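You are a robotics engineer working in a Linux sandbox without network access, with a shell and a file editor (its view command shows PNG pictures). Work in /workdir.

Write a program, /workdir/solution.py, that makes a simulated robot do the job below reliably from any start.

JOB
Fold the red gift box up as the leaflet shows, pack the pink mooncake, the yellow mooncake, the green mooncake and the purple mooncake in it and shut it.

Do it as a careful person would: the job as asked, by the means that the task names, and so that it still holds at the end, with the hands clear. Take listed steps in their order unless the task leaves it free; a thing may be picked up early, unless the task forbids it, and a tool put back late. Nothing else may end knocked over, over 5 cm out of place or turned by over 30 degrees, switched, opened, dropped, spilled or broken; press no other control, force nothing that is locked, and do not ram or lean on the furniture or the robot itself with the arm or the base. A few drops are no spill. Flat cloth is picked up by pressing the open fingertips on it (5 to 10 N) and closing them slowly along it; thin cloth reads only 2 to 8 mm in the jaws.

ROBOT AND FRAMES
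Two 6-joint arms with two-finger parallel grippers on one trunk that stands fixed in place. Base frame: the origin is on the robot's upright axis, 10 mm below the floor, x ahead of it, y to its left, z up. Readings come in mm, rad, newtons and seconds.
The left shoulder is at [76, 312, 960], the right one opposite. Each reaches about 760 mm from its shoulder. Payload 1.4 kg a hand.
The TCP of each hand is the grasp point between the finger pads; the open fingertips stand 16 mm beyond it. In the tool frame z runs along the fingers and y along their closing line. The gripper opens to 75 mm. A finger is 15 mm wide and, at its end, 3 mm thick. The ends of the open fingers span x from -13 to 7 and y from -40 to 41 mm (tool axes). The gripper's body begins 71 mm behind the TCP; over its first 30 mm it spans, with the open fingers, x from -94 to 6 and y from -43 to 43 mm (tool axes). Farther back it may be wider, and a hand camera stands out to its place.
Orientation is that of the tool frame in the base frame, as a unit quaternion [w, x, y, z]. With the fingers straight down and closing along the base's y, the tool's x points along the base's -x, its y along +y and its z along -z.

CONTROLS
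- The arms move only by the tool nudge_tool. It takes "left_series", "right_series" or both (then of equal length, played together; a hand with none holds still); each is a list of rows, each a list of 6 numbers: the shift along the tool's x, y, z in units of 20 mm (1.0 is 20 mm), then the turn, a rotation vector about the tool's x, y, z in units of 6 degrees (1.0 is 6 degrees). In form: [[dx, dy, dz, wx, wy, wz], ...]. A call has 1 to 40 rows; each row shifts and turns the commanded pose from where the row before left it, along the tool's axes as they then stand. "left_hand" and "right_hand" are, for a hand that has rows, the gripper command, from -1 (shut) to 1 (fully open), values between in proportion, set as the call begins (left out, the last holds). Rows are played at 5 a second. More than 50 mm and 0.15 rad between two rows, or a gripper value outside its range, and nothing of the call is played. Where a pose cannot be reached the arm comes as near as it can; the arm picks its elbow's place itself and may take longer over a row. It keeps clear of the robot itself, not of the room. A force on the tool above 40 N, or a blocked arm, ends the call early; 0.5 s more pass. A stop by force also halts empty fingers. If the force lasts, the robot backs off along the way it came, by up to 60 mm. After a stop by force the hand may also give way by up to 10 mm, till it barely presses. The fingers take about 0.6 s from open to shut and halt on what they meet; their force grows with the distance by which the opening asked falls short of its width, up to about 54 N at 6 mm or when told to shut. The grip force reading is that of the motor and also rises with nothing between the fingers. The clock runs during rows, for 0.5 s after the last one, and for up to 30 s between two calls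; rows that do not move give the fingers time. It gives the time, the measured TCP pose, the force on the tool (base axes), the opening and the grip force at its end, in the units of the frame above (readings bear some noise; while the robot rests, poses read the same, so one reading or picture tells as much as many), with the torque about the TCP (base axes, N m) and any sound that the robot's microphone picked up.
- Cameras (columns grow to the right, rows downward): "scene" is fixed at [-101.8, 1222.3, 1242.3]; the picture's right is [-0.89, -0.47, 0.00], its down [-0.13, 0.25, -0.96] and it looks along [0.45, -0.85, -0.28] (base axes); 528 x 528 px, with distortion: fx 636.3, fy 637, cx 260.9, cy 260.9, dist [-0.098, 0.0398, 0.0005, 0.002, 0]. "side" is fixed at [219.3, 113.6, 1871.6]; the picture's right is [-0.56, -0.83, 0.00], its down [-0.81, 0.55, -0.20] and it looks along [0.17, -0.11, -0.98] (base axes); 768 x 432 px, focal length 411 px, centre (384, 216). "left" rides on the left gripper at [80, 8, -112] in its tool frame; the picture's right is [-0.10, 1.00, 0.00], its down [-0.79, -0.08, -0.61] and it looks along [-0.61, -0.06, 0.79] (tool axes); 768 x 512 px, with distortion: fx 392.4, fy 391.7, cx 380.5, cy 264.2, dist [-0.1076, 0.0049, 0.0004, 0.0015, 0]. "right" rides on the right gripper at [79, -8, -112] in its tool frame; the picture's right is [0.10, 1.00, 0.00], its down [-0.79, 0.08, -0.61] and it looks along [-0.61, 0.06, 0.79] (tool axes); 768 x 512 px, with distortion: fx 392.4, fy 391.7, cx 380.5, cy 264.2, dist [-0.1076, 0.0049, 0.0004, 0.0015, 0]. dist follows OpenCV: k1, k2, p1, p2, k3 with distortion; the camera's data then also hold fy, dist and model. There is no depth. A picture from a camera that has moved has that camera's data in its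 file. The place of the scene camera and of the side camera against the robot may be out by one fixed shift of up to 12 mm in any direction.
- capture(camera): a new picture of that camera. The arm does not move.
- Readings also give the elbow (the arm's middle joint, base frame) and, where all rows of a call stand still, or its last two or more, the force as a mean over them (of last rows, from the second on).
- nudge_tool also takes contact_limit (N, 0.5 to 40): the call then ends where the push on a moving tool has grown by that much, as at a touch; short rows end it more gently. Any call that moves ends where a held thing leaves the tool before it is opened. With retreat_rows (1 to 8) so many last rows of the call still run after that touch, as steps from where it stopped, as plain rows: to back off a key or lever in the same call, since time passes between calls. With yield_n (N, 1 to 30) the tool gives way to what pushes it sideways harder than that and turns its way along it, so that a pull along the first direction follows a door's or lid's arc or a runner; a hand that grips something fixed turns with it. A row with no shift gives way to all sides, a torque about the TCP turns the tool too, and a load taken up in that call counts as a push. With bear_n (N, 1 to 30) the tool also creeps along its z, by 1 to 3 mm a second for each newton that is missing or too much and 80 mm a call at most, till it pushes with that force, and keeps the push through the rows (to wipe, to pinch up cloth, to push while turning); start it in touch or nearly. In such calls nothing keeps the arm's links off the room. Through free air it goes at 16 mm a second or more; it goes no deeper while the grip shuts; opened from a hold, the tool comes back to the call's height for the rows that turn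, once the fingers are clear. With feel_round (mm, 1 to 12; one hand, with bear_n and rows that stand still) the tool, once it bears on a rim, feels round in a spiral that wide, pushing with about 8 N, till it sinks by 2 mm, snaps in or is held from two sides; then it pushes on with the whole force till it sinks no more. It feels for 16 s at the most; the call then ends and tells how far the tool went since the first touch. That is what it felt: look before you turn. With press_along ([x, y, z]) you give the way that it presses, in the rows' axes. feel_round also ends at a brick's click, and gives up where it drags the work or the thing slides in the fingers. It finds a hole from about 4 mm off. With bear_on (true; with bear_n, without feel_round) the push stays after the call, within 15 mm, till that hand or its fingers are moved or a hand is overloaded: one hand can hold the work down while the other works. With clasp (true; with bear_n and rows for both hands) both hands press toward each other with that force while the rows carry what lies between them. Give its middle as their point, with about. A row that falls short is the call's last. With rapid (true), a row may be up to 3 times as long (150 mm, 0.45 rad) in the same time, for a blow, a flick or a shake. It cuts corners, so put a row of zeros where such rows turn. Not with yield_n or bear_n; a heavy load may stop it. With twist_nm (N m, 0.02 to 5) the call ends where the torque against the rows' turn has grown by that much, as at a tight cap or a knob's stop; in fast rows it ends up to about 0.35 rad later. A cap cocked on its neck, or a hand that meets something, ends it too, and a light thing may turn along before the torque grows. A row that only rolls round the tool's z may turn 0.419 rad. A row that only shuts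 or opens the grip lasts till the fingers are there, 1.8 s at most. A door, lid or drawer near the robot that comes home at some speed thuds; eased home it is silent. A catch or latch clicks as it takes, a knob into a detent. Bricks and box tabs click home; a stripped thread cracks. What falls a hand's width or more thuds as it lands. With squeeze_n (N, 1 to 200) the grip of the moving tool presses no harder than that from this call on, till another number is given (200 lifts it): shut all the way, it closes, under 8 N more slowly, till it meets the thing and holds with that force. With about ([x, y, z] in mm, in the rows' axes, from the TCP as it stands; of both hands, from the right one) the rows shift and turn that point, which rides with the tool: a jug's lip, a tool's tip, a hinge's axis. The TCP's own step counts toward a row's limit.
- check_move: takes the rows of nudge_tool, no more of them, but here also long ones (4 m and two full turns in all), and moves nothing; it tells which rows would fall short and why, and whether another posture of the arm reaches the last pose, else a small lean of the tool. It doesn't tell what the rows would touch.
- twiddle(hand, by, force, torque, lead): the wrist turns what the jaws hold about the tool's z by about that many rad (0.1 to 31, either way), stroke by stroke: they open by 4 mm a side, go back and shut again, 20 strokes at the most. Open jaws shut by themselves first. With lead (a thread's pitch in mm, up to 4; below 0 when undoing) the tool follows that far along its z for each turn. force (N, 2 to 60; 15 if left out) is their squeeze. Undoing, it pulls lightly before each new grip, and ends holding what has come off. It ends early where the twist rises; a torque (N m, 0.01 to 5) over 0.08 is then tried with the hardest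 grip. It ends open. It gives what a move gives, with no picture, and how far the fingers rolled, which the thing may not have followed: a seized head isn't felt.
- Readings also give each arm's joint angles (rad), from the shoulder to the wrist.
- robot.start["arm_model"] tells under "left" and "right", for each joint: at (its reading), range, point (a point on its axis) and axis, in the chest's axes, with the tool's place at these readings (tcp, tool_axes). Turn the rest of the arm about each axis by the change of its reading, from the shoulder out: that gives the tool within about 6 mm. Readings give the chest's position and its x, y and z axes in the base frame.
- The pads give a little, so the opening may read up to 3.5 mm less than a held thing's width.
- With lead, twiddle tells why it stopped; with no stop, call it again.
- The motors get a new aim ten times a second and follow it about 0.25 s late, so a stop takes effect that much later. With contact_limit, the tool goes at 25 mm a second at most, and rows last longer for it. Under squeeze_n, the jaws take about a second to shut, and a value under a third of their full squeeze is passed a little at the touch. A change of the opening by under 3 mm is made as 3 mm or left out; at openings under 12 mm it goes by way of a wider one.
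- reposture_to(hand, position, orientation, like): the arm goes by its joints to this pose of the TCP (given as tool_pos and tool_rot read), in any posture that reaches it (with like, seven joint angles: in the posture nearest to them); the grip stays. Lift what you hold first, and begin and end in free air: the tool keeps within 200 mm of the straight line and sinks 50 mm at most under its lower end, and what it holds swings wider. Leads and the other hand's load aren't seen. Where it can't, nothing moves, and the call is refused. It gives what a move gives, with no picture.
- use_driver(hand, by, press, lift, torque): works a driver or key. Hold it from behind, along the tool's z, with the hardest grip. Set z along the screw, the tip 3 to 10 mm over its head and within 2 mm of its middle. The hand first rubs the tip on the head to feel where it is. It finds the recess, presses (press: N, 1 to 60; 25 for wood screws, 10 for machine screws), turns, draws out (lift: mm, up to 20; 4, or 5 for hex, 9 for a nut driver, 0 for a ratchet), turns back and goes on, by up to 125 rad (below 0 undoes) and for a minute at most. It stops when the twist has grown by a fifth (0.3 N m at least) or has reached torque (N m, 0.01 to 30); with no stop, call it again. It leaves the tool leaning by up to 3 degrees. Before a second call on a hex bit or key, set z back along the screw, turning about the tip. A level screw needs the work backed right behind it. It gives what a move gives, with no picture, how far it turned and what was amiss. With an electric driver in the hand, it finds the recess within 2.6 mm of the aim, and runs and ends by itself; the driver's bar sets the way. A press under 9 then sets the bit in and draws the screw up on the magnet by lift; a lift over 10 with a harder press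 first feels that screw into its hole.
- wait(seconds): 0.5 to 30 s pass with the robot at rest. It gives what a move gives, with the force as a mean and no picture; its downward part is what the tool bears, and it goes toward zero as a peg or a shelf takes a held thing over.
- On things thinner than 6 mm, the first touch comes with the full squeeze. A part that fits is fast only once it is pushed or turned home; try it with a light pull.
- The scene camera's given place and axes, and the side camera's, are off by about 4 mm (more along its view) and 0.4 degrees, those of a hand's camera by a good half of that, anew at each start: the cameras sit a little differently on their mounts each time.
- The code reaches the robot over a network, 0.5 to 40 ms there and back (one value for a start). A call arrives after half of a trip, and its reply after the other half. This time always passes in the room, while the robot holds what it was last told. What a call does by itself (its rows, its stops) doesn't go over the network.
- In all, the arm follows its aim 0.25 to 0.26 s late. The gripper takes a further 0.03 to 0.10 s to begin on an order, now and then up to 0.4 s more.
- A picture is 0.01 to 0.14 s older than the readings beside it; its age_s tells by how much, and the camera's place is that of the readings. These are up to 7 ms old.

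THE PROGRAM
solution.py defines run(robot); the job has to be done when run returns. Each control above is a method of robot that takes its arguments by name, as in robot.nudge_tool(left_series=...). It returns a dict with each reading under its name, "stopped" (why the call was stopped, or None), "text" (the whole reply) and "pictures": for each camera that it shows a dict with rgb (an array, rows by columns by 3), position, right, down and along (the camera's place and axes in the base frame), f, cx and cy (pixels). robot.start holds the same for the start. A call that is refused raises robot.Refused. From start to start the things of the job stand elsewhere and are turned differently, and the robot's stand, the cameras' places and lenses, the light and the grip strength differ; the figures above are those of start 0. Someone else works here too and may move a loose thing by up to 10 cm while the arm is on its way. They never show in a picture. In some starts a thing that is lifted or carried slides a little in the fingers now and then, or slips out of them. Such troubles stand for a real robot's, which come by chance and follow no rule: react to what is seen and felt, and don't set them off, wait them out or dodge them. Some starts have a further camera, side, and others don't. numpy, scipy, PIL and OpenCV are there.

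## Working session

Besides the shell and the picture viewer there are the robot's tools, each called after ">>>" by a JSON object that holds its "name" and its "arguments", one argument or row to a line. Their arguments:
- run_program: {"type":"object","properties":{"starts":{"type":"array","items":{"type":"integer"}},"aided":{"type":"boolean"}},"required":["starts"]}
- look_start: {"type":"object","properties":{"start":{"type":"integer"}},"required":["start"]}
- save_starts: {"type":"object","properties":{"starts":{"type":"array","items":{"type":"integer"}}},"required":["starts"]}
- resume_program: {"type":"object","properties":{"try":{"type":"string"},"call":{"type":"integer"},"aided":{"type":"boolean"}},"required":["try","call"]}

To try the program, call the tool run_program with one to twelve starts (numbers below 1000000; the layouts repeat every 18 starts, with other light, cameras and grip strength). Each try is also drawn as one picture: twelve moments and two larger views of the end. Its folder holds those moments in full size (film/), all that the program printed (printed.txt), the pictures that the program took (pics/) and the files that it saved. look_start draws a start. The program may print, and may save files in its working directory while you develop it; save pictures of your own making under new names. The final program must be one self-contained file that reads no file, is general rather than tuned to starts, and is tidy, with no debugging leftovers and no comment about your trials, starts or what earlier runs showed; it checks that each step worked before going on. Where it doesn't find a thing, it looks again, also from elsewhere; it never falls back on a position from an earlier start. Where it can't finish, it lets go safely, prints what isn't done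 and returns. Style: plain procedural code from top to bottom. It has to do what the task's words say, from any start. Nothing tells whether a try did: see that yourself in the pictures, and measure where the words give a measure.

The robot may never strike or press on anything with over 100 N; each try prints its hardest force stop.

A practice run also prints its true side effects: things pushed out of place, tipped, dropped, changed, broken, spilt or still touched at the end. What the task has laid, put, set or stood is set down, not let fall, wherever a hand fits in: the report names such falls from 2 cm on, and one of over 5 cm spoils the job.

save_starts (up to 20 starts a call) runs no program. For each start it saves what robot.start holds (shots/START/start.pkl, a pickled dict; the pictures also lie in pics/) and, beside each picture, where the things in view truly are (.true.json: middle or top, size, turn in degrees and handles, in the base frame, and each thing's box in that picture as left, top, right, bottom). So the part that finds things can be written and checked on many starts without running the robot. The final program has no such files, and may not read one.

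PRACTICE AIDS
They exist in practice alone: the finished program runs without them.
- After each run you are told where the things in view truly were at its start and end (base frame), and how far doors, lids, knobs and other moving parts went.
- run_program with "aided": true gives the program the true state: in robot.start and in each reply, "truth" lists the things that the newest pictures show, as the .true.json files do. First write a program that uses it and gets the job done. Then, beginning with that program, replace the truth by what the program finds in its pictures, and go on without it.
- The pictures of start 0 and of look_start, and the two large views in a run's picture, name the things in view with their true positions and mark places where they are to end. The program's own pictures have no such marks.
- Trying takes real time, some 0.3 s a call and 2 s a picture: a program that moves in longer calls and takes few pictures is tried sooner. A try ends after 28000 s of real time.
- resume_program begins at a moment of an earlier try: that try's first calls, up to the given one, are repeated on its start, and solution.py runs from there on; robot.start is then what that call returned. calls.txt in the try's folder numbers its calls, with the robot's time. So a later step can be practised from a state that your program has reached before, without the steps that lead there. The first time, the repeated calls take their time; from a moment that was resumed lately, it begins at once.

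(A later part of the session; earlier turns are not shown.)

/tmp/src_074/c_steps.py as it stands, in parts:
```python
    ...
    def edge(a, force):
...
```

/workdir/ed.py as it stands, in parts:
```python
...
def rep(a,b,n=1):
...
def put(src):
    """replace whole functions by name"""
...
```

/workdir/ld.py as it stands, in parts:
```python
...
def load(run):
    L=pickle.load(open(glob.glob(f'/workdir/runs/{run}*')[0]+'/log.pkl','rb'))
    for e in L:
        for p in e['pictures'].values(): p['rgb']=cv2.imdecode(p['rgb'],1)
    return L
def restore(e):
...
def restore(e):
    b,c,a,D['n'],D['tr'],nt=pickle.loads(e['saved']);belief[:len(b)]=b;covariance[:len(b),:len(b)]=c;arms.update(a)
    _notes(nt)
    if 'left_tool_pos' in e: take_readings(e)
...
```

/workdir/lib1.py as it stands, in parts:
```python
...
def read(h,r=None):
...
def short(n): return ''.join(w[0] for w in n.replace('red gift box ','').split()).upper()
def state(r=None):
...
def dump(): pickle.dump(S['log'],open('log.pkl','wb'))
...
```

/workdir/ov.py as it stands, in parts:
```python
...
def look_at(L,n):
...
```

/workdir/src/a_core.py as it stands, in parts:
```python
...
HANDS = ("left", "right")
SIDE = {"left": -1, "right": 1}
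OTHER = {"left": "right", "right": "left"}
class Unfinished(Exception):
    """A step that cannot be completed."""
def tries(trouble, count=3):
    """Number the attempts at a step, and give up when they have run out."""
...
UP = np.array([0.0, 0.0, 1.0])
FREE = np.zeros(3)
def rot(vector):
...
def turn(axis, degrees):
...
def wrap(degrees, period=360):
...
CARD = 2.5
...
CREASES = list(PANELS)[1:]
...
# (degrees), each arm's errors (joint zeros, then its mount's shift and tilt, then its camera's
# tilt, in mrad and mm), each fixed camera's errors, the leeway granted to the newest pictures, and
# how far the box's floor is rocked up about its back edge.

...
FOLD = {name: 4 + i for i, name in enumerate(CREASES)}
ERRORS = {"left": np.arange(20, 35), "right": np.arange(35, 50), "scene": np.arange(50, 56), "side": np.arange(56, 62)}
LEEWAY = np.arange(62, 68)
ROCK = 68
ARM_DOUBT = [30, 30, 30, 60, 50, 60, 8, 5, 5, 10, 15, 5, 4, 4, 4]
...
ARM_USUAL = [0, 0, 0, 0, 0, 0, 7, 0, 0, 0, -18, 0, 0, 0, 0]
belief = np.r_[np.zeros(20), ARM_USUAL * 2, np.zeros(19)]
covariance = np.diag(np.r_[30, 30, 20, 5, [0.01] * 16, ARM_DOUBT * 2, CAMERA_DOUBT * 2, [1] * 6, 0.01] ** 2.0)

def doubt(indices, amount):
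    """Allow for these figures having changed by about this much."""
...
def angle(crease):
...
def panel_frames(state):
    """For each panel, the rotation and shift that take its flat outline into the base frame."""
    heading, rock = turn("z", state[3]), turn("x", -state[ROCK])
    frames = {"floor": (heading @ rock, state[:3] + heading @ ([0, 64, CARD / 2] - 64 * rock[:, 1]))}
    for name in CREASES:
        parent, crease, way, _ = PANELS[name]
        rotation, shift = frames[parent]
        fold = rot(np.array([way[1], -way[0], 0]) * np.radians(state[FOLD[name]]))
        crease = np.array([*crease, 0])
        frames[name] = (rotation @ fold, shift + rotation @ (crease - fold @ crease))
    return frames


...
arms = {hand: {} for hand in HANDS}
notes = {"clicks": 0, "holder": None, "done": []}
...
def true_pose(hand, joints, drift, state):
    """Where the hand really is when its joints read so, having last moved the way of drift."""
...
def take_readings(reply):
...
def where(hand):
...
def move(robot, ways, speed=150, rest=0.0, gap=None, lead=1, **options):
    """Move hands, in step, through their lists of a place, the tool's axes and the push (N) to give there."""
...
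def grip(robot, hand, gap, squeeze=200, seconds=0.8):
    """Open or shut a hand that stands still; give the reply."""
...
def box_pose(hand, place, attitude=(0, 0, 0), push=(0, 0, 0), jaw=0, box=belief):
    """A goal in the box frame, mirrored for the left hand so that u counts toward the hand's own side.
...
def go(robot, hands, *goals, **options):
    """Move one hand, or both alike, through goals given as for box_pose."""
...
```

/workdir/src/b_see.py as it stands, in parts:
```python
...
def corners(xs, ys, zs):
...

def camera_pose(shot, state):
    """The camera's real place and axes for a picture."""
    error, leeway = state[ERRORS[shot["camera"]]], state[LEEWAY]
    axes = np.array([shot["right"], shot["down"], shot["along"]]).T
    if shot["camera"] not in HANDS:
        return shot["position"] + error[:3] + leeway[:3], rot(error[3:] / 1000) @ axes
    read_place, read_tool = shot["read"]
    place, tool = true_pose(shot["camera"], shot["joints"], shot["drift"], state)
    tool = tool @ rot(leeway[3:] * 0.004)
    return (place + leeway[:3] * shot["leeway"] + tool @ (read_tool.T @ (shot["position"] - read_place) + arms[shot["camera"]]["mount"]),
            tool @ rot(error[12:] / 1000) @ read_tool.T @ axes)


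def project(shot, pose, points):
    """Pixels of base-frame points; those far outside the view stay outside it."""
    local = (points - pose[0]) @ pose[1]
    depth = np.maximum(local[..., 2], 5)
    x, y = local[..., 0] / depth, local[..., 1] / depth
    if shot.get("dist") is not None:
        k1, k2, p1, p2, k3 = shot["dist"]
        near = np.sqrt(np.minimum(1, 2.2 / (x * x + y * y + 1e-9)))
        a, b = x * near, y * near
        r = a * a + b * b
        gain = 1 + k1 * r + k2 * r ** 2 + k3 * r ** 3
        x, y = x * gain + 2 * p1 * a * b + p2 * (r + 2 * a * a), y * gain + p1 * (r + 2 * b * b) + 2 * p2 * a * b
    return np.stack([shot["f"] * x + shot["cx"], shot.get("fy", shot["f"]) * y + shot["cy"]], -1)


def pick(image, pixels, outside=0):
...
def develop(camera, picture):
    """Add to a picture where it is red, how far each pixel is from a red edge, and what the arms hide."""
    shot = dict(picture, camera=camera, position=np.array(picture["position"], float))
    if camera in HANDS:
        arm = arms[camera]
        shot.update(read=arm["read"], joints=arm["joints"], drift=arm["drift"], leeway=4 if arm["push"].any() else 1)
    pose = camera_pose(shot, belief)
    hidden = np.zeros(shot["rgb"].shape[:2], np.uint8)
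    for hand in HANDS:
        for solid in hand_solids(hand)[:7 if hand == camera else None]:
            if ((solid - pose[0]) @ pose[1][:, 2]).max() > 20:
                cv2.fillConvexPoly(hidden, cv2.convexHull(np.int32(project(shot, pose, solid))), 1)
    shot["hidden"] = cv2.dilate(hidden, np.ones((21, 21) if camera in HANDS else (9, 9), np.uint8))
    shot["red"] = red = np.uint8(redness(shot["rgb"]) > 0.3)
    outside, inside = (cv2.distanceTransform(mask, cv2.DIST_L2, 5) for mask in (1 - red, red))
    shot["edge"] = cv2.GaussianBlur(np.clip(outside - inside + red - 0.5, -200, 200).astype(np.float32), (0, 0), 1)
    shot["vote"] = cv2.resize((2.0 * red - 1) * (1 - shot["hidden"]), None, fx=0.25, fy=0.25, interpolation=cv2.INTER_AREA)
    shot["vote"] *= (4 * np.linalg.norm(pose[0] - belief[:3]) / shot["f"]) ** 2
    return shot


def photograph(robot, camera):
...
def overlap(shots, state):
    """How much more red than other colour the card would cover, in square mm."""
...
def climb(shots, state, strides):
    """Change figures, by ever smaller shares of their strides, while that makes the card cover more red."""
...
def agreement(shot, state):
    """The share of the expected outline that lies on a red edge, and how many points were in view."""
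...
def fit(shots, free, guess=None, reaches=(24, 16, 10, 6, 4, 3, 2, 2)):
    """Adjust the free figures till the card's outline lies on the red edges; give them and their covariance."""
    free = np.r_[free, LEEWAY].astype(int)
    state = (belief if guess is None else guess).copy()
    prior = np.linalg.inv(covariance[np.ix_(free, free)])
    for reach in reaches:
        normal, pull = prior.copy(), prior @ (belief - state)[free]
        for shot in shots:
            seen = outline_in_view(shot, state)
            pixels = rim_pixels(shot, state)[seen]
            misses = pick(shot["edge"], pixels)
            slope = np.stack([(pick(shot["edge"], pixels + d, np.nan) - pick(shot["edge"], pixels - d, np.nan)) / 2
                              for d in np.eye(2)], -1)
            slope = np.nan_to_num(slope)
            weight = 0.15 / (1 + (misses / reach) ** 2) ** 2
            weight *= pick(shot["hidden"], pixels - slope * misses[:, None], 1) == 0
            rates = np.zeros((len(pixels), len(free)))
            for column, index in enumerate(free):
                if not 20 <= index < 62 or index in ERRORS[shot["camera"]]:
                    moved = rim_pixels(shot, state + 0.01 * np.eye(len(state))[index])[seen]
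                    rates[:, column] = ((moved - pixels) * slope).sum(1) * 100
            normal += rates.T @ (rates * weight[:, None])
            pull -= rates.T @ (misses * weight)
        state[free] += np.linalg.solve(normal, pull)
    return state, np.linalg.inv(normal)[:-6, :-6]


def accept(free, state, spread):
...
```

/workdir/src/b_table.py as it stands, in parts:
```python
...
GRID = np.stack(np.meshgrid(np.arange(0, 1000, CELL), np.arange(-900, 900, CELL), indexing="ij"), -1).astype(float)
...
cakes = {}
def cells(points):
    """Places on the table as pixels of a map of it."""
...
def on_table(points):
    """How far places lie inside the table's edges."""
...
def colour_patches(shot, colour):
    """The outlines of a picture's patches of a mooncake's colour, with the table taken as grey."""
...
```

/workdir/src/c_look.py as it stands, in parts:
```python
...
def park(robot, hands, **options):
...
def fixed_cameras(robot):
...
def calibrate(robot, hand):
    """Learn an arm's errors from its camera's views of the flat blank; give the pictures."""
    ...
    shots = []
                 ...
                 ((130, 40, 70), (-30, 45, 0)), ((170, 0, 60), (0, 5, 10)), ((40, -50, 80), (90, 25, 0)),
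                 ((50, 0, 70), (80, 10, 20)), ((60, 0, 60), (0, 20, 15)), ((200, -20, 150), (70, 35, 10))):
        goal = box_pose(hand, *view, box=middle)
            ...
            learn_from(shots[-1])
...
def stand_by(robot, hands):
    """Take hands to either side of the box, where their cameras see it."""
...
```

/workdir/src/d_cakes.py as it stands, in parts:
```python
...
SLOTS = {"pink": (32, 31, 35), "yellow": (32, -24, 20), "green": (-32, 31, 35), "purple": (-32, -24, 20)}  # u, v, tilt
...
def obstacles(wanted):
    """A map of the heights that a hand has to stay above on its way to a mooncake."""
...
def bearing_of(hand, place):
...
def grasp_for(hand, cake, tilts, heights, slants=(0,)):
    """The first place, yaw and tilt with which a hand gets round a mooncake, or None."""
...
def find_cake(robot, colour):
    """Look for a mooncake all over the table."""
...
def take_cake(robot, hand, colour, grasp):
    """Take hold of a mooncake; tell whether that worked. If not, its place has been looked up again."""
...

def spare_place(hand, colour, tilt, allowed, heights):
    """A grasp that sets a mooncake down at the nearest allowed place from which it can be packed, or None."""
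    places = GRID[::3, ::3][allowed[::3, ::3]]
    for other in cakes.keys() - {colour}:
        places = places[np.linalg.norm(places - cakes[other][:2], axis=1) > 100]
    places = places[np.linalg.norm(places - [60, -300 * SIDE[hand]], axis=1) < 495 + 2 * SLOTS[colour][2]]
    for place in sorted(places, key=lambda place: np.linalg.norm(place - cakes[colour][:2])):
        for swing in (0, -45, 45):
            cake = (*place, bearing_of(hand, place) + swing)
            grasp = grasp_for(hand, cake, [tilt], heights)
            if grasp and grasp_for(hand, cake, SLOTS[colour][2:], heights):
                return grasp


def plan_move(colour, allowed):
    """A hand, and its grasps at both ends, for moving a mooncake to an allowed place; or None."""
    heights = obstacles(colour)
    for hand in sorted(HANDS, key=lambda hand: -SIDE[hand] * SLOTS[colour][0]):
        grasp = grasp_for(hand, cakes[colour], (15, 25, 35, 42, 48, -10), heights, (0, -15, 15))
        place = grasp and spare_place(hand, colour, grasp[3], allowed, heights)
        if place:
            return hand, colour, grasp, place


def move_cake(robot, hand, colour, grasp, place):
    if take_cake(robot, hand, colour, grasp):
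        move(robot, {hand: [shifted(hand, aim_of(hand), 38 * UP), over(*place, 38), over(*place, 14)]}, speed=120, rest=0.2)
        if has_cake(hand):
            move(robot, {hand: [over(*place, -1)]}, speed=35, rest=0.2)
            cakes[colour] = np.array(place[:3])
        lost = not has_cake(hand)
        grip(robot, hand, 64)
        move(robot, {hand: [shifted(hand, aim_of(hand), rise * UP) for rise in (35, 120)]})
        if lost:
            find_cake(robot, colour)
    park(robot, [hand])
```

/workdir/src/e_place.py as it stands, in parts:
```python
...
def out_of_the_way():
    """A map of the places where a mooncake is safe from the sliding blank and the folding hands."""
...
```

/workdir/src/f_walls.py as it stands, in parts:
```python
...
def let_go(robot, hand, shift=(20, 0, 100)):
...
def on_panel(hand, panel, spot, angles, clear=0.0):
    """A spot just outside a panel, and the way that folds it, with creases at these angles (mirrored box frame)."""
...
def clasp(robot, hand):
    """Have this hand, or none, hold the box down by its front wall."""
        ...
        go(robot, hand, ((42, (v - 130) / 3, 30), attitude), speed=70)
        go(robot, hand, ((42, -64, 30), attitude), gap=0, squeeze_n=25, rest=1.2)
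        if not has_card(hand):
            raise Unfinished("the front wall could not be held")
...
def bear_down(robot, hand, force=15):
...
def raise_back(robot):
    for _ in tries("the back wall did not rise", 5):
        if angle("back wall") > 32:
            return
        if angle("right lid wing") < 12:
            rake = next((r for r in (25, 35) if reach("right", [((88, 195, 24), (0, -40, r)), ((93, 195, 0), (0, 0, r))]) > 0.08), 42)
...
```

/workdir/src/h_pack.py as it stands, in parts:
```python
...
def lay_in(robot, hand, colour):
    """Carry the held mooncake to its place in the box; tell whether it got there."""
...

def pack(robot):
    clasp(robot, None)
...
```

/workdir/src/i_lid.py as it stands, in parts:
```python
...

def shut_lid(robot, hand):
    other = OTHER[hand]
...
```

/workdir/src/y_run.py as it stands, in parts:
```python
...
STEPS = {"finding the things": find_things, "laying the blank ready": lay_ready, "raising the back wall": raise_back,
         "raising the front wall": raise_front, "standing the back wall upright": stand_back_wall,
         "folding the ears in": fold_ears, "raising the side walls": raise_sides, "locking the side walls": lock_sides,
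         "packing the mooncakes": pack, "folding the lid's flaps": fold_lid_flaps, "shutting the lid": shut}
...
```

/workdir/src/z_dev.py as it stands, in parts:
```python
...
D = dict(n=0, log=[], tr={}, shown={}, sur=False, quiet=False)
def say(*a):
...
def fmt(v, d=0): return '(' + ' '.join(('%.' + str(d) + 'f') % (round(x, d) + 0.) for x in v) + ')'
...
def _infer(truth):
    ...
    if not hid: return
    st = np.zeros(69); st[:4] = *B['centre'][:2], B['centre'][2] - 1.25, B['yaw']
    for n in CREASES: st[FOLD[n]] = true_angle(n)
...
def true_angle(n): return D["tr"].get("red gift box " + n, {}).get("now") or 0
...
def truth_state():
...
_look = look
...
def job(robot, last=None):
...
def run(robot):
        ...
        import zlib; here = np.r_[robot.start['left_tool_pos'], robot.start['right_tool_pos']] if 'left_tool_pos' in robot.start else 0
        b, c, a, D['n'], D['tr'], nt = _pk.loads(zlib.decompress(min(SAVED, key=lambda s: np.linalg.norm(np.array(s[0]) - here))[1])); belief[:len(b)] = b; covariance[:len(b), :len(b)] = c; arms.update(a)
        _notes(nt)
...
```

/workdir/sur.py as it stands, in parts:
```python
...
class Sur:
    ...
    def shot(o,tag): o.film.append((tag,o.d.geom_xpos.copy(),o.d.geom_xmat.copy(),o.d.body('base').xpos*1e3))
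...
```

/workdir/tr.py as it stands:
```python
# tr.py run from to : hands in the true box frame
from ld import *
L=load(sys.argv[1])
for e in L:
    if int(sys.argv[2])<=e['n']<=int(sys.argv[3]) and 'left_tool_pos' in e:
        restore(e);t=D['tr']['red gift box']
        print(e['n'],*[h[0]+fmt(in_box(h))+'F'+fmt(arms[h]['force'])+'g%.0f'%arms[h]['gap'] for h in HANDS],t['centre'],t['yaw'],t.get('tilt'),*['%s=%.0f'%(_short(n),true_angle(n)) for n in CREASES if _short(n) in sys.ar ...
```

View /workdir/v/m.png

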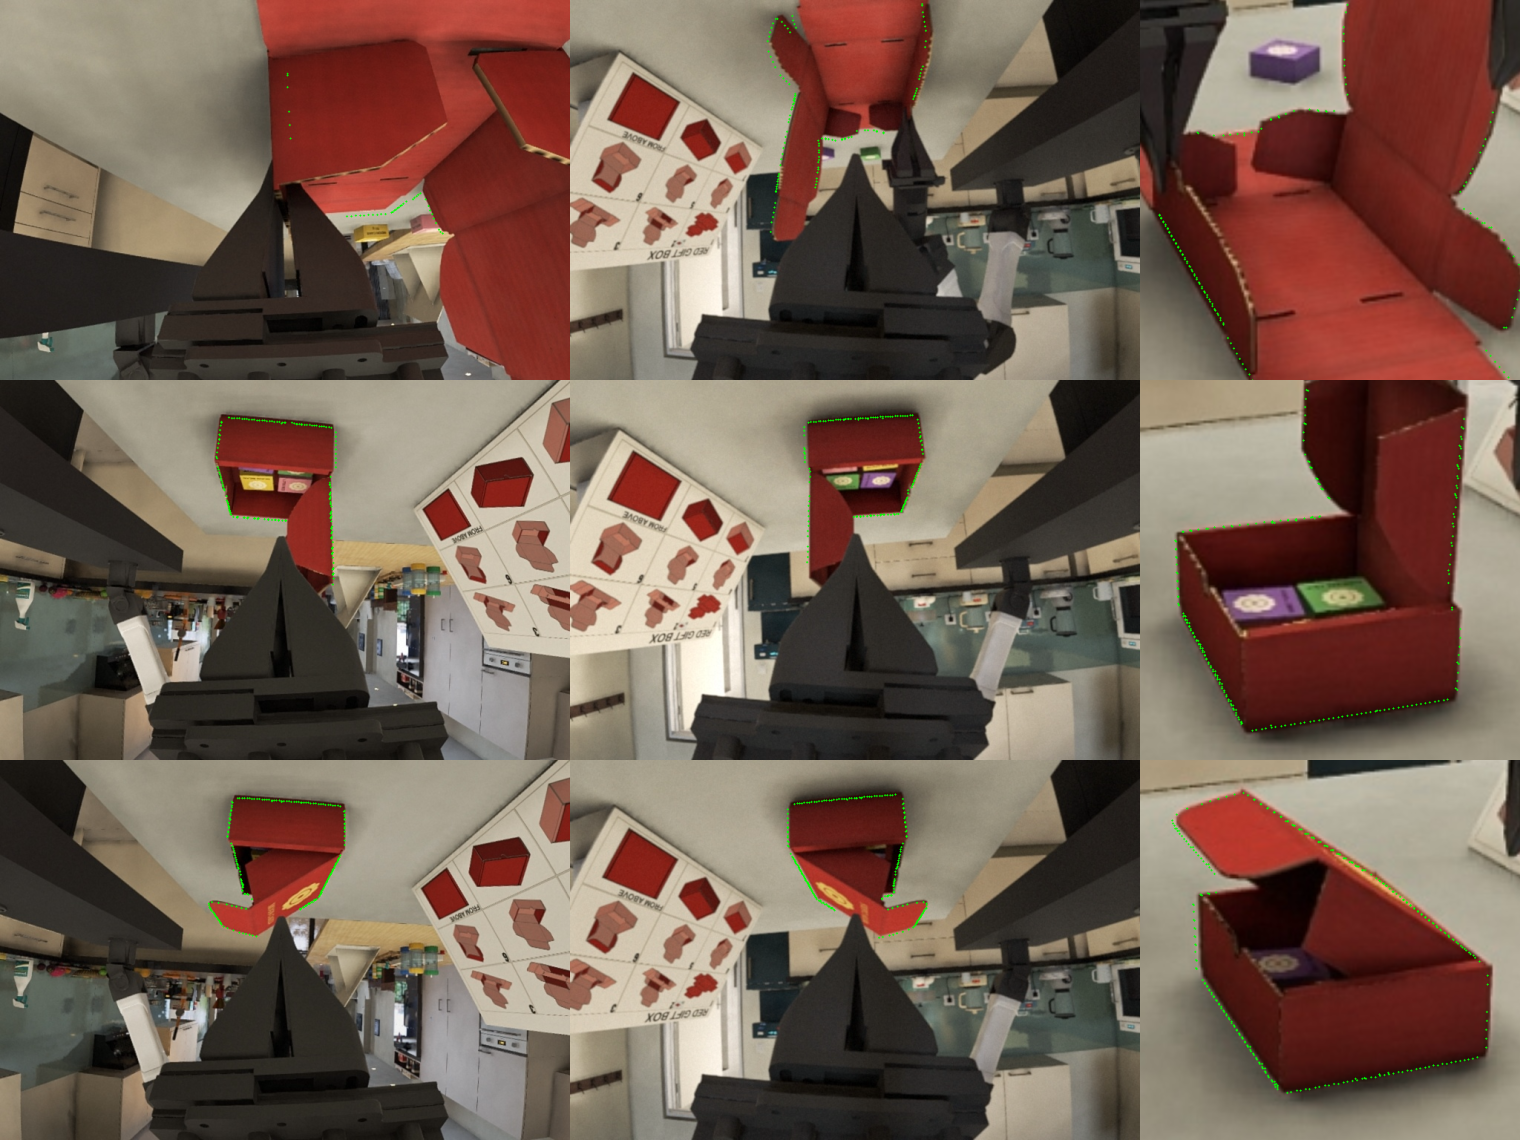

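```bash
cd /workdir && echo "short=_short" >> ld.py; sed -i 's/_short/short/g' tr.py; python3 tr.py 078_start20 481 492 L TF; python3 tr.py 074 410 432 L TF
```

```text
481 l(110 95 45)F(-1 0 2)g0 r(245 19 185)F(1 1 -1)g0 [410.0, -3.0, 739.0] -92.0 0 L=-2 TF=48
482 l(109 98 43)F(0 0 1)g0 r(3 83 233)F(-4 -2 -2)g58 [410.0, -3.0, 739.0] -92.0 0 L=-2 TF=48
483 l(108 98 43)F(0 0 0)g0 r(5 -23 150)F(2 2 2)g58 [410.0, -3.0, 739.0] -92.0 0 L=43 TF=55
484 l(2 81 15)F(0 1 1)g0 r(5 -23 150)F(3 1 2)g58 [410.0, -3.0, 739.0] -92.0 0 L=43 TF=55
485 l(0 75 4)F(0 0 2)g0 r(5 -23 150)F(3 1 1)g58 [410.0, -3.0, 739.0] -92.0 0 L=43 TF=55
486 l(5 76 -7)F(2 -1 11)g0 r(5 -23 150)F(2 2 1)g58 [410.0, -3.0, 739.0] -92.0 0 L=43 TF=55
487 l(5 76 -7)F(2 1 9)g0 r(11 -40 60)F(-2 -1 4)g58 [413.0, -2.0, 739.0] -91.0 0 L=82 TF=77
488 l(5 76 -7)F(1 -2 10)g0 r(4 -37 61)F(-5 -3 6)g58 [413.0, -2.0, 739.0] -91.0 0 L=86 TF=51
489 l(5 76 -7)F(1 -2 8)g0 r(9 -38 67)F(-4 -2 11)g75 [413.0, -2.0, 739.0] -91.0 0 L=87 TF=41
490 l(5 76 -7)F(2 -1 11)g0 r(-2 -27 117)F(3 1 0)g75 [413.0, -2.0, 739.0] -91.0 0 L=59 TF=42
491 l(105 104 32)F(-3 0 0)g0 r(-2 -27 117)F(3 1 0)g75 [413.0, -2.0, 739.0] -91.0 0 L=59 TF=43
492 l(246 -1 185)F(3 0 0)g0 r(242 16 183)F(-3 1 0)g0 [425.0, -3.0, 739.0] -90.0 0 L=54 TF=43
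410 l(203 100 117)F(-4 -2 0)g0 r(220 27 148)F(-1 0 -2)g75 [417.0, -10.0, 747.0] -91.0 0 L=-2 TF=49
411 l(112 93 42)F(0 0 1)g0 r(220 27 148)F(-1 0 -2)g75 [417.0, -10.0, 747.0] -91.0 0 L=-2 TF=49
412 l(110 96 41)F(0 1 2)g0 r(145 13 241)F(-2 0 -1)g58 [417.0, -10.0, 747.0] -91.0 0 L=-2 TF=49
413 l(110 96 41)F(0 0 1)g0 r(1 77 234)F(-4 -2 -1)g58 [417.0, -10.0, 747.0] -91.0 0 L=-2 TF=49
414 l(110 96 41)F(0 0 2)g0 r(5 70 210)F(3 1 0)g58 [417.0, -10.0, 747.0] -91.0 0 L=-2 TF=50
415 l(110 96 41)F(0 0 0)g0 r(5 33 193)F(3 2 3)g58 [417.0, -10.0, 747.0] -91.0 0 L=14 TF=56
416 l(110 96 41)F(0 0 1)g0 r(5 5 178)F(4 1 2)g58 [417.0, -10.0, 747.0] -91.0 0 L=25 TF=57
417 l(110 96 41)F(0 0 1)g0 r(6 -21 154)F(2 1 2)g58 [417.0, -10.0, 747.0] -91.0 0 L=39 TF=58
418 l(4 76 15)F(-3 2 2)g0 r(6 -21 153)F(2 1 1)g58 [417.0, -10.0, 747.0] -91.0 0 L=39 TF=58
419 l(1 74 4)F(0 0 1)g0 r(6 -21 153)F(3 1 2)g58 [417.0, -10.0, 747.0] -91.0 0 L=39 TF=58
420 l(7 76 -9)F(1 0 10)g0 r(6 -21 153)F(4 2 2)g58 [417.0, -10.0, 747.0] -91.0 0 L=39 TF=58
421 l(7 75 -9)F(-1 -1 9)g0 r(7 -30 125)F(-1 0 3)g58 [417.0, -10.0, 747.0] -91.0 0 L=50 TF=74
422 l(7 75 -9)F(1 -2 8)g0 r(9 -24 110)F(-3 -1 4)g58 [420.0, -10.0, 747.0] -91.0 0 L=54 TF=90
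423 l(7 75 -9)F(1 0 8)g0 r(9 -20 102)F(-4 -1 4)g58 [420.0, -10.0, 747.0] -91.0 0 L=56 TF=106
424 l(7 75 -9)F(1 0 9)g0 r(11 -24 90)F(-1 1 1)g58 [420.0, -10.0, 747.0] -91.0 0 L=63 TF=105
425 l(7 75 -9)F(0 0 8)g0 r(11 -29 79)F(-1 0 2)g58 [420.0, -10.0, 747.0] -91.0 0 L=69 TF=103
426 l(7 75 -9)F(0 0 8)g0 r(11 -32 67)F(-2 0 4)g58 [420.0, -10.0, 747.0] -91.0 0 L=73 TF=101
429 l(7 75 -9)F(0 -1 10)g0 r(7 -31 64)F(-4 -3 3)g58 [420.0, -10.0, 747.0] -90.0 0 L=82 TF=97
430 l(7 75 -9)F(0 -1 9)g0 r(8 -35 64)F(-2 -2 3)g75 [420.0, -10.0, 747.0] -90.0 0 L=85 TF=94
431 l(7 75 -9)F(1 -2 9)g0 r(12 -34 61)F(-3 -2 8)g75 [420.0, -10.0, 747.0] -90.0 0 L=91 TF=89
432 l(7 75 -9)F(0 0 10)g0 r(10 -35 63)F(0 -1 -2)g75 [420.0, -10.0, 747.0] -90.0 0 L=91 TF=89
```

```bash
cd /workdir && python3 - <<'E'
from ed import *
rep('''LEEWAY = np.arange(62, 68)
ROCK = 68''','''LEEWAY = {"left": np.arange(62, 68), "right": np.arange(68, 74)}''')
rep('np.zeros(19)]','np.zeros(24)]')
rep('CAMERA_DOUBT * 2, [1] * 6, 0.01]','CAMERA_DOUBT * 2, [1, 1, 1, 4, 4, 4] * 2]')
rep('''each fixed camera's errors, the leeway granted to the newest pictures, and
# how far the box's floor is rocked up about its back edge.''','''each fixed camera's errors, and the leeway granted to each hand's newest picture.''')
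rep('''    heading, rock = turn("z", state[3]), turn("x", -state[ROCK])
    frames = {"floor": (heading @ rock, state[:3] + heading @ ([0, 64, CARD / 2] - 64 * rock[:, 1]))}''','''    frames = {"floor": (turn("z", state[3]), state[:3] + CARD / 2 * UP)}''')
put('''def camera_pose(shot, state):
    """The camera's real place and axes for a picture."""
    camera, axes = shot["camera"], np.array([shot["right"], shot["down"], shot["along"]]).T
    error = state[ERRORS[camera]]
    if camera not in HANDS:
        return shot["position"] + error[:3], rot(error[3:] / 1000) @ axes
    (read_place, read_tool), leeway = shot["read"], state[LEEWAY[camera]]
    place, tool = true_pose(camera, shot["joints"], shot["drift"], state)
    tool = tool @ rot(leeway[3:] / 1000)
    return (place + leeway[:3] + tool @ (read_tool.T @ (shot["position"] - read_place) + arms[camera]["mount"]),
            tool @ rot(error[12:] / 1000) @ read_tool.T @ axes)
def look(robot, expected={}, slid=4):
    """Bring the box's place and creases up to date; those that were worked on are expected at these angles."""
    hands = [hand for hand in HANDS if hand != notes["holder"]]
    stand_by(robot, hands)
    shots = [photograph(robot, camera) for camera in hands + fixed_cameras(robot)]
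    worked, free, before = [FOLD[name] for name in expected], np.r_[0, 1, 3:20], belief.copy()
    belief[worked] = list(expected.values())
    doubt([0, 1, 3], [slid, slid, slid / 2])
    doubt([FOLD[name] for name in ("front wall", "back wall", "lid")], 5)
    doubt([FOLD[name] for name in CREASES if 5 < abs(angle(name)) < 70], 4)
    doubt(worked, 15)
    strides = {0: 2 * slid, 1: 2 * slid, 3: slid / 2} | dict.fromkeys(worked, 20)
    guesses = [climb(shots, belief + (before - belief) * share, strides) for share in (0, 0.5, 1)[:1 + 2 * len(worked)]]
    plain, other = (fit(shots, free, guess, (10, 6, 4, 3, 2, 2)) for guess in (belief, max(guesses, key=lambda guess: overlap(shots, guess))))
    accept(free, *(other if overlap(shots, other[0]) > overlap(shots, plain[0]) + 400 else plain))
    return shots
''')
rep(', leeway=4 if arm["push"].any() else 1)',')')
rep('free = np.r_[free, LEEWAY].astype(int)','free = np.r_[free, LEEWAY["left"], LEEWAY["right"]]')
rep('if not 20 <= index < 62 or index in ERRORS[shot["camera"]]:','if index < 20 or index in ERRORS[shot["camera"]] or index in LEEWAY.get(shot["camera"], ()):')
rep('np.linalg.inv(normal)[:-6, :-6]','np.linalg.inv(normal)[:-12, :-12]')
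rep('((200, -20, 150), (70, 35, 10))):','((180, 0, 70), (0, 62, 5)),\n                 ((245, 10, 185), (80, 45, 0))):')
rep('''gap=0, squeeze_n=25, rest=1.2)
        if not''','''gap=0, squeeze_n=25, rest=0.6)
        grip(robot, hand, 0, 25)
        if not''')
rep('st = np.zeros(69)','st = np.zeros(74)')
rep('belief[:len(b)] = b; covariance[:len(b), :len(b)] = c','belief[:62] = b[:62]; covariance[:62, :62] = c[:62, :62]')
s=open('ld.py').read().replace('belief[:len(b)]=b;covariance[:len(b),:len(b)]=c','belief[:62]=b[:62];covariance[:62,:62]=c[:62,:62]');open('ld.py','w').write(s)
E
cat > lk.py <<'E'
# lk.py run [from] [noside]: replay the looks
from ld import *
import ld
from ov import look_at
L=load(sys.argv[1]);ld.stand_by=lambda *a:None;first=True
for j,e in enumerate(L):
    if 'look' not in e: continue
    i=j+1
    while i+1<len(L) and (not L[i].get('pictures') or L[i+1].get('pictures')): i+=1
    n=L[i]['n']
    if n<int((sys.argv+[0])[2]): continue
    keep=belief.copy(),covariance.copy()
    S,_,nx=look_at(L,n);S={s['camera']:s for s in S};D.update(pickle.loads(nx['saved'])[4].get('off',{}))
    ld.photograph=lambda r,c:S[c];ld.fixed_cameras=lambda r:[c for c in('scene','side')[:1 if len(sys.argv)>3 else 2] if c in S]
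    t=time.time();sh=ld._look(None,*e['look']);D['tr'].pop('off',0);st=truth_state();d=belief-st;d[3]=wrap(d[3])
    print(n,'%.1fs'%(time.time()-t),fmt([100*agreement(s,belief)[0] for s in sh]),'e'+fmt(d[[0,1,3]],1),*['%s=%.0f%+.0f'%(short(c),true_angle(c),d[FOLD[c]]) for c in CREASES if c in e['look'][0] or abs(d[FOLD[c]])>(3 if short(c) in('BW','FW','L') else 12)])
E
sed -i "s/for p in e\['pictures'\].values()/for p in e.get('pictures',{}).values()/" ld.py; python3 lk.py 078_start20 130 noside
```

```text
139 0.9s (64 74 100) e(0.7 -0.1 0.0) BW=47-0
157 1.0s (56 48 93) e(2.1 0.2 -0.5) FW=71+1 BW=43-1
175 1.0s (77 20 94) e(2.3 -0.6 -0.6) BW=88+2 L=5-3 LBE=-21+1 RBE=-21+3
184 0.3s (100 99) e(1.7 -0.9 -0.4)
199 0.5s (79 100) e(1.5 0.3 -0.5) LFE=85-3 LBE=79+2
211 0.4s (52 100) e(1.6 -1.5 -0.5)
226 0.5s (62 100) e(1.7 -0.5 -0.4) RFE=84-3 RBE=79+2
240 0.6s (92 100) e(0.8 -1.2 -0.5) BW=74+1 ROW=46+1
260 0.5s (95 97) e(1.4 -1.6 -0.4) BW=74-1 LOW=47-0 RBE=79+12
269 0.6s (84 99) e(0.5 -0.1 0.0) BW=88+0
293 0.6s (32 100) e(1.7 0.0 0.5) LOW=90-2 LWT=81+0 LIW=98-0
308 0.5s (90 100) e(1.1 -0.8 -0.2) L=-17+1
328 0.6s (21 99) e(0.6 0.7 0.3) ROW=90+2 RWT=81-0 RIW=98+0 RFE=90-12
336 0.6s (47 49 100) e(1.1 -0.9 0.1)
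352 0.6s (34 39 100) e(0.9 -0.4 0.1)
368 0.5s (61 38 100) e(1.1 -0.4 0.1)
384 0.5s (50 45 100) e(1.3 -0.5 0.0)
404 0.3s (43 100) e(0.3 -0.5 0.2)
416 0.5s (99 97) e(0.9 -1.2 -0.3) L=-2+1 LLW=55-1
426 0.5s (70 98) e(0.7 -0.1 0.1) L=-3-0 LLW=98+0
438 0.3s (30 100) e(1.1 -1.9 -0.7) RWT=81-12
450 0.5s (66 100) e(1.4 -1.5 -0.6) L=0-0 RLW=55-4
462 0.6s (78 95) e(1.5 -1.6 0.0) L=-4-0 TF=49+9
472 0.5s (36 98) e(1.5 -1.6 -0.1) L=-2-1 RLW=98+4
480 0.5s (36 57 98) e(0.7 -0.3 -0.2)
496 1.0s (81 28 100) e(0.7 -1.2 0.4) L=54-2 TF=43+4
512 0.9s (69 25 100) e(0.8 -1.3 0.0) L=54-1 TF=45-0
```

```bash
cd /workdir && python3 - <<'E'
from ed import *
put('''def spare_place(hand, colour, tilt, allowed, heights):
    """A grasp that sets a mooncake down at an allowed place, if possible near, roomy and handy; or None."""
    places = GRID[::3, ::3][allowed[::3, ::3]]
    away = {name: np.linalg.norm(places - cake[:2], axis=1) for name, cake in cakes.items()}
    crowding = sum(np.maximum(100 - away[name], 0) * (name != colour) for name in cakes)
    stretch = np.linalg.norm(places - [60, -300 * SIDE[hand]], axis=1)
    for index in np.argsort(away[colour] + 10 * crowding + 300 * (stretch > 495 + 2 * SLOTS[colour][2])):
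        for swing in (0, -45, 45) if crowding[index] < 22 and stretch[index] < 640 else ():
            grasp = grasp_for(hand, (*places[index], bearing_of(hand, places[index]) + swing), [tilt], heights)
            if grasp:
                return grasp
def plan_move(colour, zone):
    """A hand, and its grasps at both ends, for moving a mooncake well into a zone of the map; or None."""
    heights, near_leaflet = obstacles(colour), cv2.dilate(notes["leaflet"], np.ones((17, 17))) > 0
    allowed = cv2.erode(np.uint8(zone & (on_table(GRID) > 30) & ~near_leaflet), np.ones((7, 7))) > 0
    for hand in sorted(HANDS, key=lambda hand: SIDE[hand] * cakes[colour][1]):
        grasp = grasp_for(hand, cakes[colour], (15, 25, 35, 42, 48, -10), heights, (0, -15, 15))
        place = grasp and spare_place(hand, colour, grasp[3], allowed, heights)
        if place:
            return hand, colour, grasp, place
def next_move():
    """How to move one of the mooncakes that are in the way, or None."""
    safe = out_of_the_way()
    in_the_way = [colour for colour in cakes if pick(safe, cells(cakes[colour][None]))[0] < 0.5]
    say('awkward', in_the_way)
    return next(filter(None, (plan_move(colour, safe) for colour in sorted(in_the_way, key=lambda name: cakes[name][0]))), None)
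def pack(robot):
    clasp(robot, None)
    look(robot)
    for colour in SLOTS:
        for _ in tries(f"the {colour} mooncake is not packed", 9):
            if colour not in cakes:
                break
            hand = "left" if cakes[colour][1] > belief[1] else "right"
            grasp = grasp_for(hand, cakes[colour], SLOTS[colour][2] + np.array([0, 4, -4]), obstacles(colour))
            go(robot, hand, ((260, np.clip(cakes[colour][0] - belief[0] - 80, 0, 160), 150), (20, 10, 25)), speed=200)
            if grasp is None:
                plan = plan_move(colour, (abs(GRID - belief[:2] - [20, -310 * SIDE[hand]]) < [110, 130]).all(-1))
                if plan is None:
                    raise Unfinished(f"the {colour} mooncake is out of reach")
                move_cake(robot, *plan)
            elif take_cake(robot, hand, colour, grasp):
                arrived = lay_in(robot, hand, colour)
                if shows_in_box(look(robot), colour) or arrived:
                    del cakes[colour]
                else:
                    find_cake(robot, colour)
def shut_lid(robot, hand):
    """Lower the lid by its tuck flap, guide that in behind the front wall, and press the lid home."""
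    other = OTHER[hand]
    def on_tuck(lid, a, radius, force=0.0, down=0.0, clear=1):
        place, normal = on_panel(hand, "tuck flap", (0, 246.3 + radius), {"lid": lid, "tuck flap": a}, clear)
        return place, (90, 35, np.interp(lid, (50, 75), (12, 26))), force * normal - down * UP, -29
    def on_lid(lid, v, rake, force=0.0, clear=1):
        place, normal = on_panel(hand, "lid", (0, v), {"lid": lid}, clear)
        return place, (90, 35, rake), force * normal, 37.5
    lid, a = angle("lid"), angle("tuck flap")
    go(robot, other, ((200, 100, 120), (0, 50, 0)), ((110, 95, 40), (0, 52, 0)), gap=0)
    go(robot, hand, ((150, 20, 240), (70, 45, 15)), on_tuck(lid, a, 44, 0, 0, 24), gap=58, rest=0.2)
    go(robot, hand, on_tuck(lid, a, 36), *[on_tuck(b, a + 6, 36, 2) for b in (10, 25, 36) if b > lid], speed=50)
    go(robot, other, ((5, 80, 14), (8, 52, 0)), rest=0.2, speed=100)
    go(robot, other, ((0, 73, 1), (8, 52, 0)), speed=35)
    bear_down(robot, other, 14)
    belief[:3] += turn("z", belief[3]) @ [0, 2, 0]
    follow(robot, hand, [on_tuck(*stage) for stage in ((42, 78, 36, 3.5), (47, 98, 36, 5), (51, 112, 36, 5, 1), (54, 114, 35, 5, 1),
                                                       (59, 114, 34, 5, 1.5), (65, 113, 33, 4.5, 1.5), (71, 109, 31, 4, 2), (77, 102, 29, 2.5, 2.5))])
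    go(robot, hand, (*on_lid(77, 182, 10, 3)[:3], 29), speed=35)
    go(robot, hand, on_lid(80, 182, 0, 4), on_lid(90, 182, -10, 8), gap=75, speed=35, rest=3)
    go(robot, hand, on_lid(86, 182, -10), on_lid(80, 182, 0, 0, 50), speed=35)
    go(robot, hand, ((40, -20, 190), (90, 35, 0)))
    let_go(robot, other, (140, 20, 50))
def run(robot):
    take_readings(robot.start)
    for arm in arms.values():
        arm.update(told=arm["read"], aim=arm["joints"], drift=np.zeros(6), push=FREE, mount=np.zeros(3))
    for name, step in STEPS.items():
        step(robot)
    park(robot, HANDS)
''')
rep('def pack(robot):','''def shows_in_box(shots, colour):
    """Whether a hand's picture shows a mooncake's colour through the box's opening."""
    rim = belief[:3] + corners((-78, 78), (-58, 58), (58,)) @ turn("z", -belief[3])
    return any(cv2.pointPolygonTest(cv2.convexHull(np.float32(project(shot, camera_pose(shot, belief), rim))), patch.mean(0), False) > 0
               for shot in shots if shot["camera"] in HANDS for patch in colour_patches(shot, colour) if cv2.contourArea(patch) > 300)


def pack(robot):''')
rep('def shut_lid(','''def follow(robot, hand, goals):
    """Go through goals against springy card, pushing harder wherever the hand falls short."""
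    extra = FREE
    for goal in goals:
        place, tool, push = box_pose(hand, *goal)
        move(robot, {hand: [(place, tool, push + extra)]}, speed=35, rest=0.2)
        extra = np.clip(extra + 0.14 * (place - where(hand)[0]), -3, 3)


def shut_lid(''')
rep('if angle("right lid wing") < 12:','if angle("right lid wing") < 11:')
rep('tries("the back wall did not rise", 5)','tries("the back wall did not rise", 7)')
s=open('plan.py').read().replace('np.zeros(69)','np.zeros(74)');open('plan.py','w').write(s)
E
cat > t.py <<'E'
from ld import *
from ov import look_at
L=load('078_start20')
for n in(336,352,368,384,480):
    S=look_at(L,n)[0];print(n,[shows_in_box(S,c) for c in SLOTS])
W=pickle.load(open('worlds.pkl','rb'))
for d in glob.glob('runs/078*'):
    L=pickle.load(open(d+'/log.pkl','rb'));restore([e for e in L if 'look' in e][0]);W[int(d.split('start')[1])%18]=pickle.dumps((belief,{k:notes[k] for k in('edges','leaflet')},cakes))
pickle.dump(W,open('worlds.pkl','wb'))
E
python3 t.py; python3 plan.py; python3 fake.py 3; cat > exp/j.py <<'E'
def main(robot):
    job(robot)
E
python3 mk.py j
```

```text
336 [False, False, False, False]
352 [True, False, False, False]
368 [True, True, False, False]
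384 [True, True, True, False]
480 [True, True, True, True]
0 pu:l t15 y0 ye:r t42 y7 left [] 2 [350.  15. -90.] 1.3s
1 pu:r t15 y-9 gr:r t35 y-23 left [] 2 [ 420. -140.  -90.] 1.3s
2 gr:l t15 y1 pi:r t15 y-22 ye:r t25 y15 left [] 1 [335.   0. -90.] 1.1s
3 pu:l t35 y19 left [] 1 [370.   0. -90.] 0.8s
4 ye:r t15 y-44 pi:r t15 y29 left [] 1 [340.   0. -90.] 1.1s
5 ye:r t15 y-2 pu:l t35 y19 gr:l t25 y-33 left [] 3 [340.   0. -90.] 2.0s
6 gr:l t15 y-44 pu:l t25 y21 left [] 1 [340.   0. -90.] 1.0s
7 ye:r t15 y12 pu:l t15 y24 gr:l t15 y18 pi:r t15 y-1 left [] 4 [340.   0. 270.] 2.9s
8 pu:l t25 y-3 pi:r t25 y28 gr:l t42 y19 left [] 2 [340.   0. -90.] 1.6s
9 pi:r t15 y-29 left [] 1 [340.   0. -90.] 0.8s
10 gr:l t15 y12 pu:l t25 y-17 left [] 1 [340.   0. -90.] 1.1s
11 pi:r t15 y23 ye:r t15 y-44 left [] 4 [335.   0. -90.] 2.0s
12 pu:l t15 y-3 ye:r t15 y-32 pi:r t15 y16 left [] 1 [340.   0. -90.] 1.2s
13 pu:l t15 y-40 gr:l t48 y16 left [] 2 [340.   0. -90.] 1.3s
14 gr:l t15 y28 ye:r t15 y32 pu:l t48 y43 left [] 2 [340.   0. -90.] 1.6s
15 gr:l t15 y-18 pi:r t15 y20 pu:l t15 y-13 left [] 1 [340.   0. -90.] 1.2s
16 pu:l t15 y-35 pi:r t15 y-14 gr:l t15 y-16 left [] 1 [340.   0. -90.] 1.3s
17 gr:r t25 y-17 pu:r t35 y17 left [] 3 [340.   0. -90.] 1.6s
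3 total 654 s 297 calls; stand_by e6 c55; set_back e4 c115;
```

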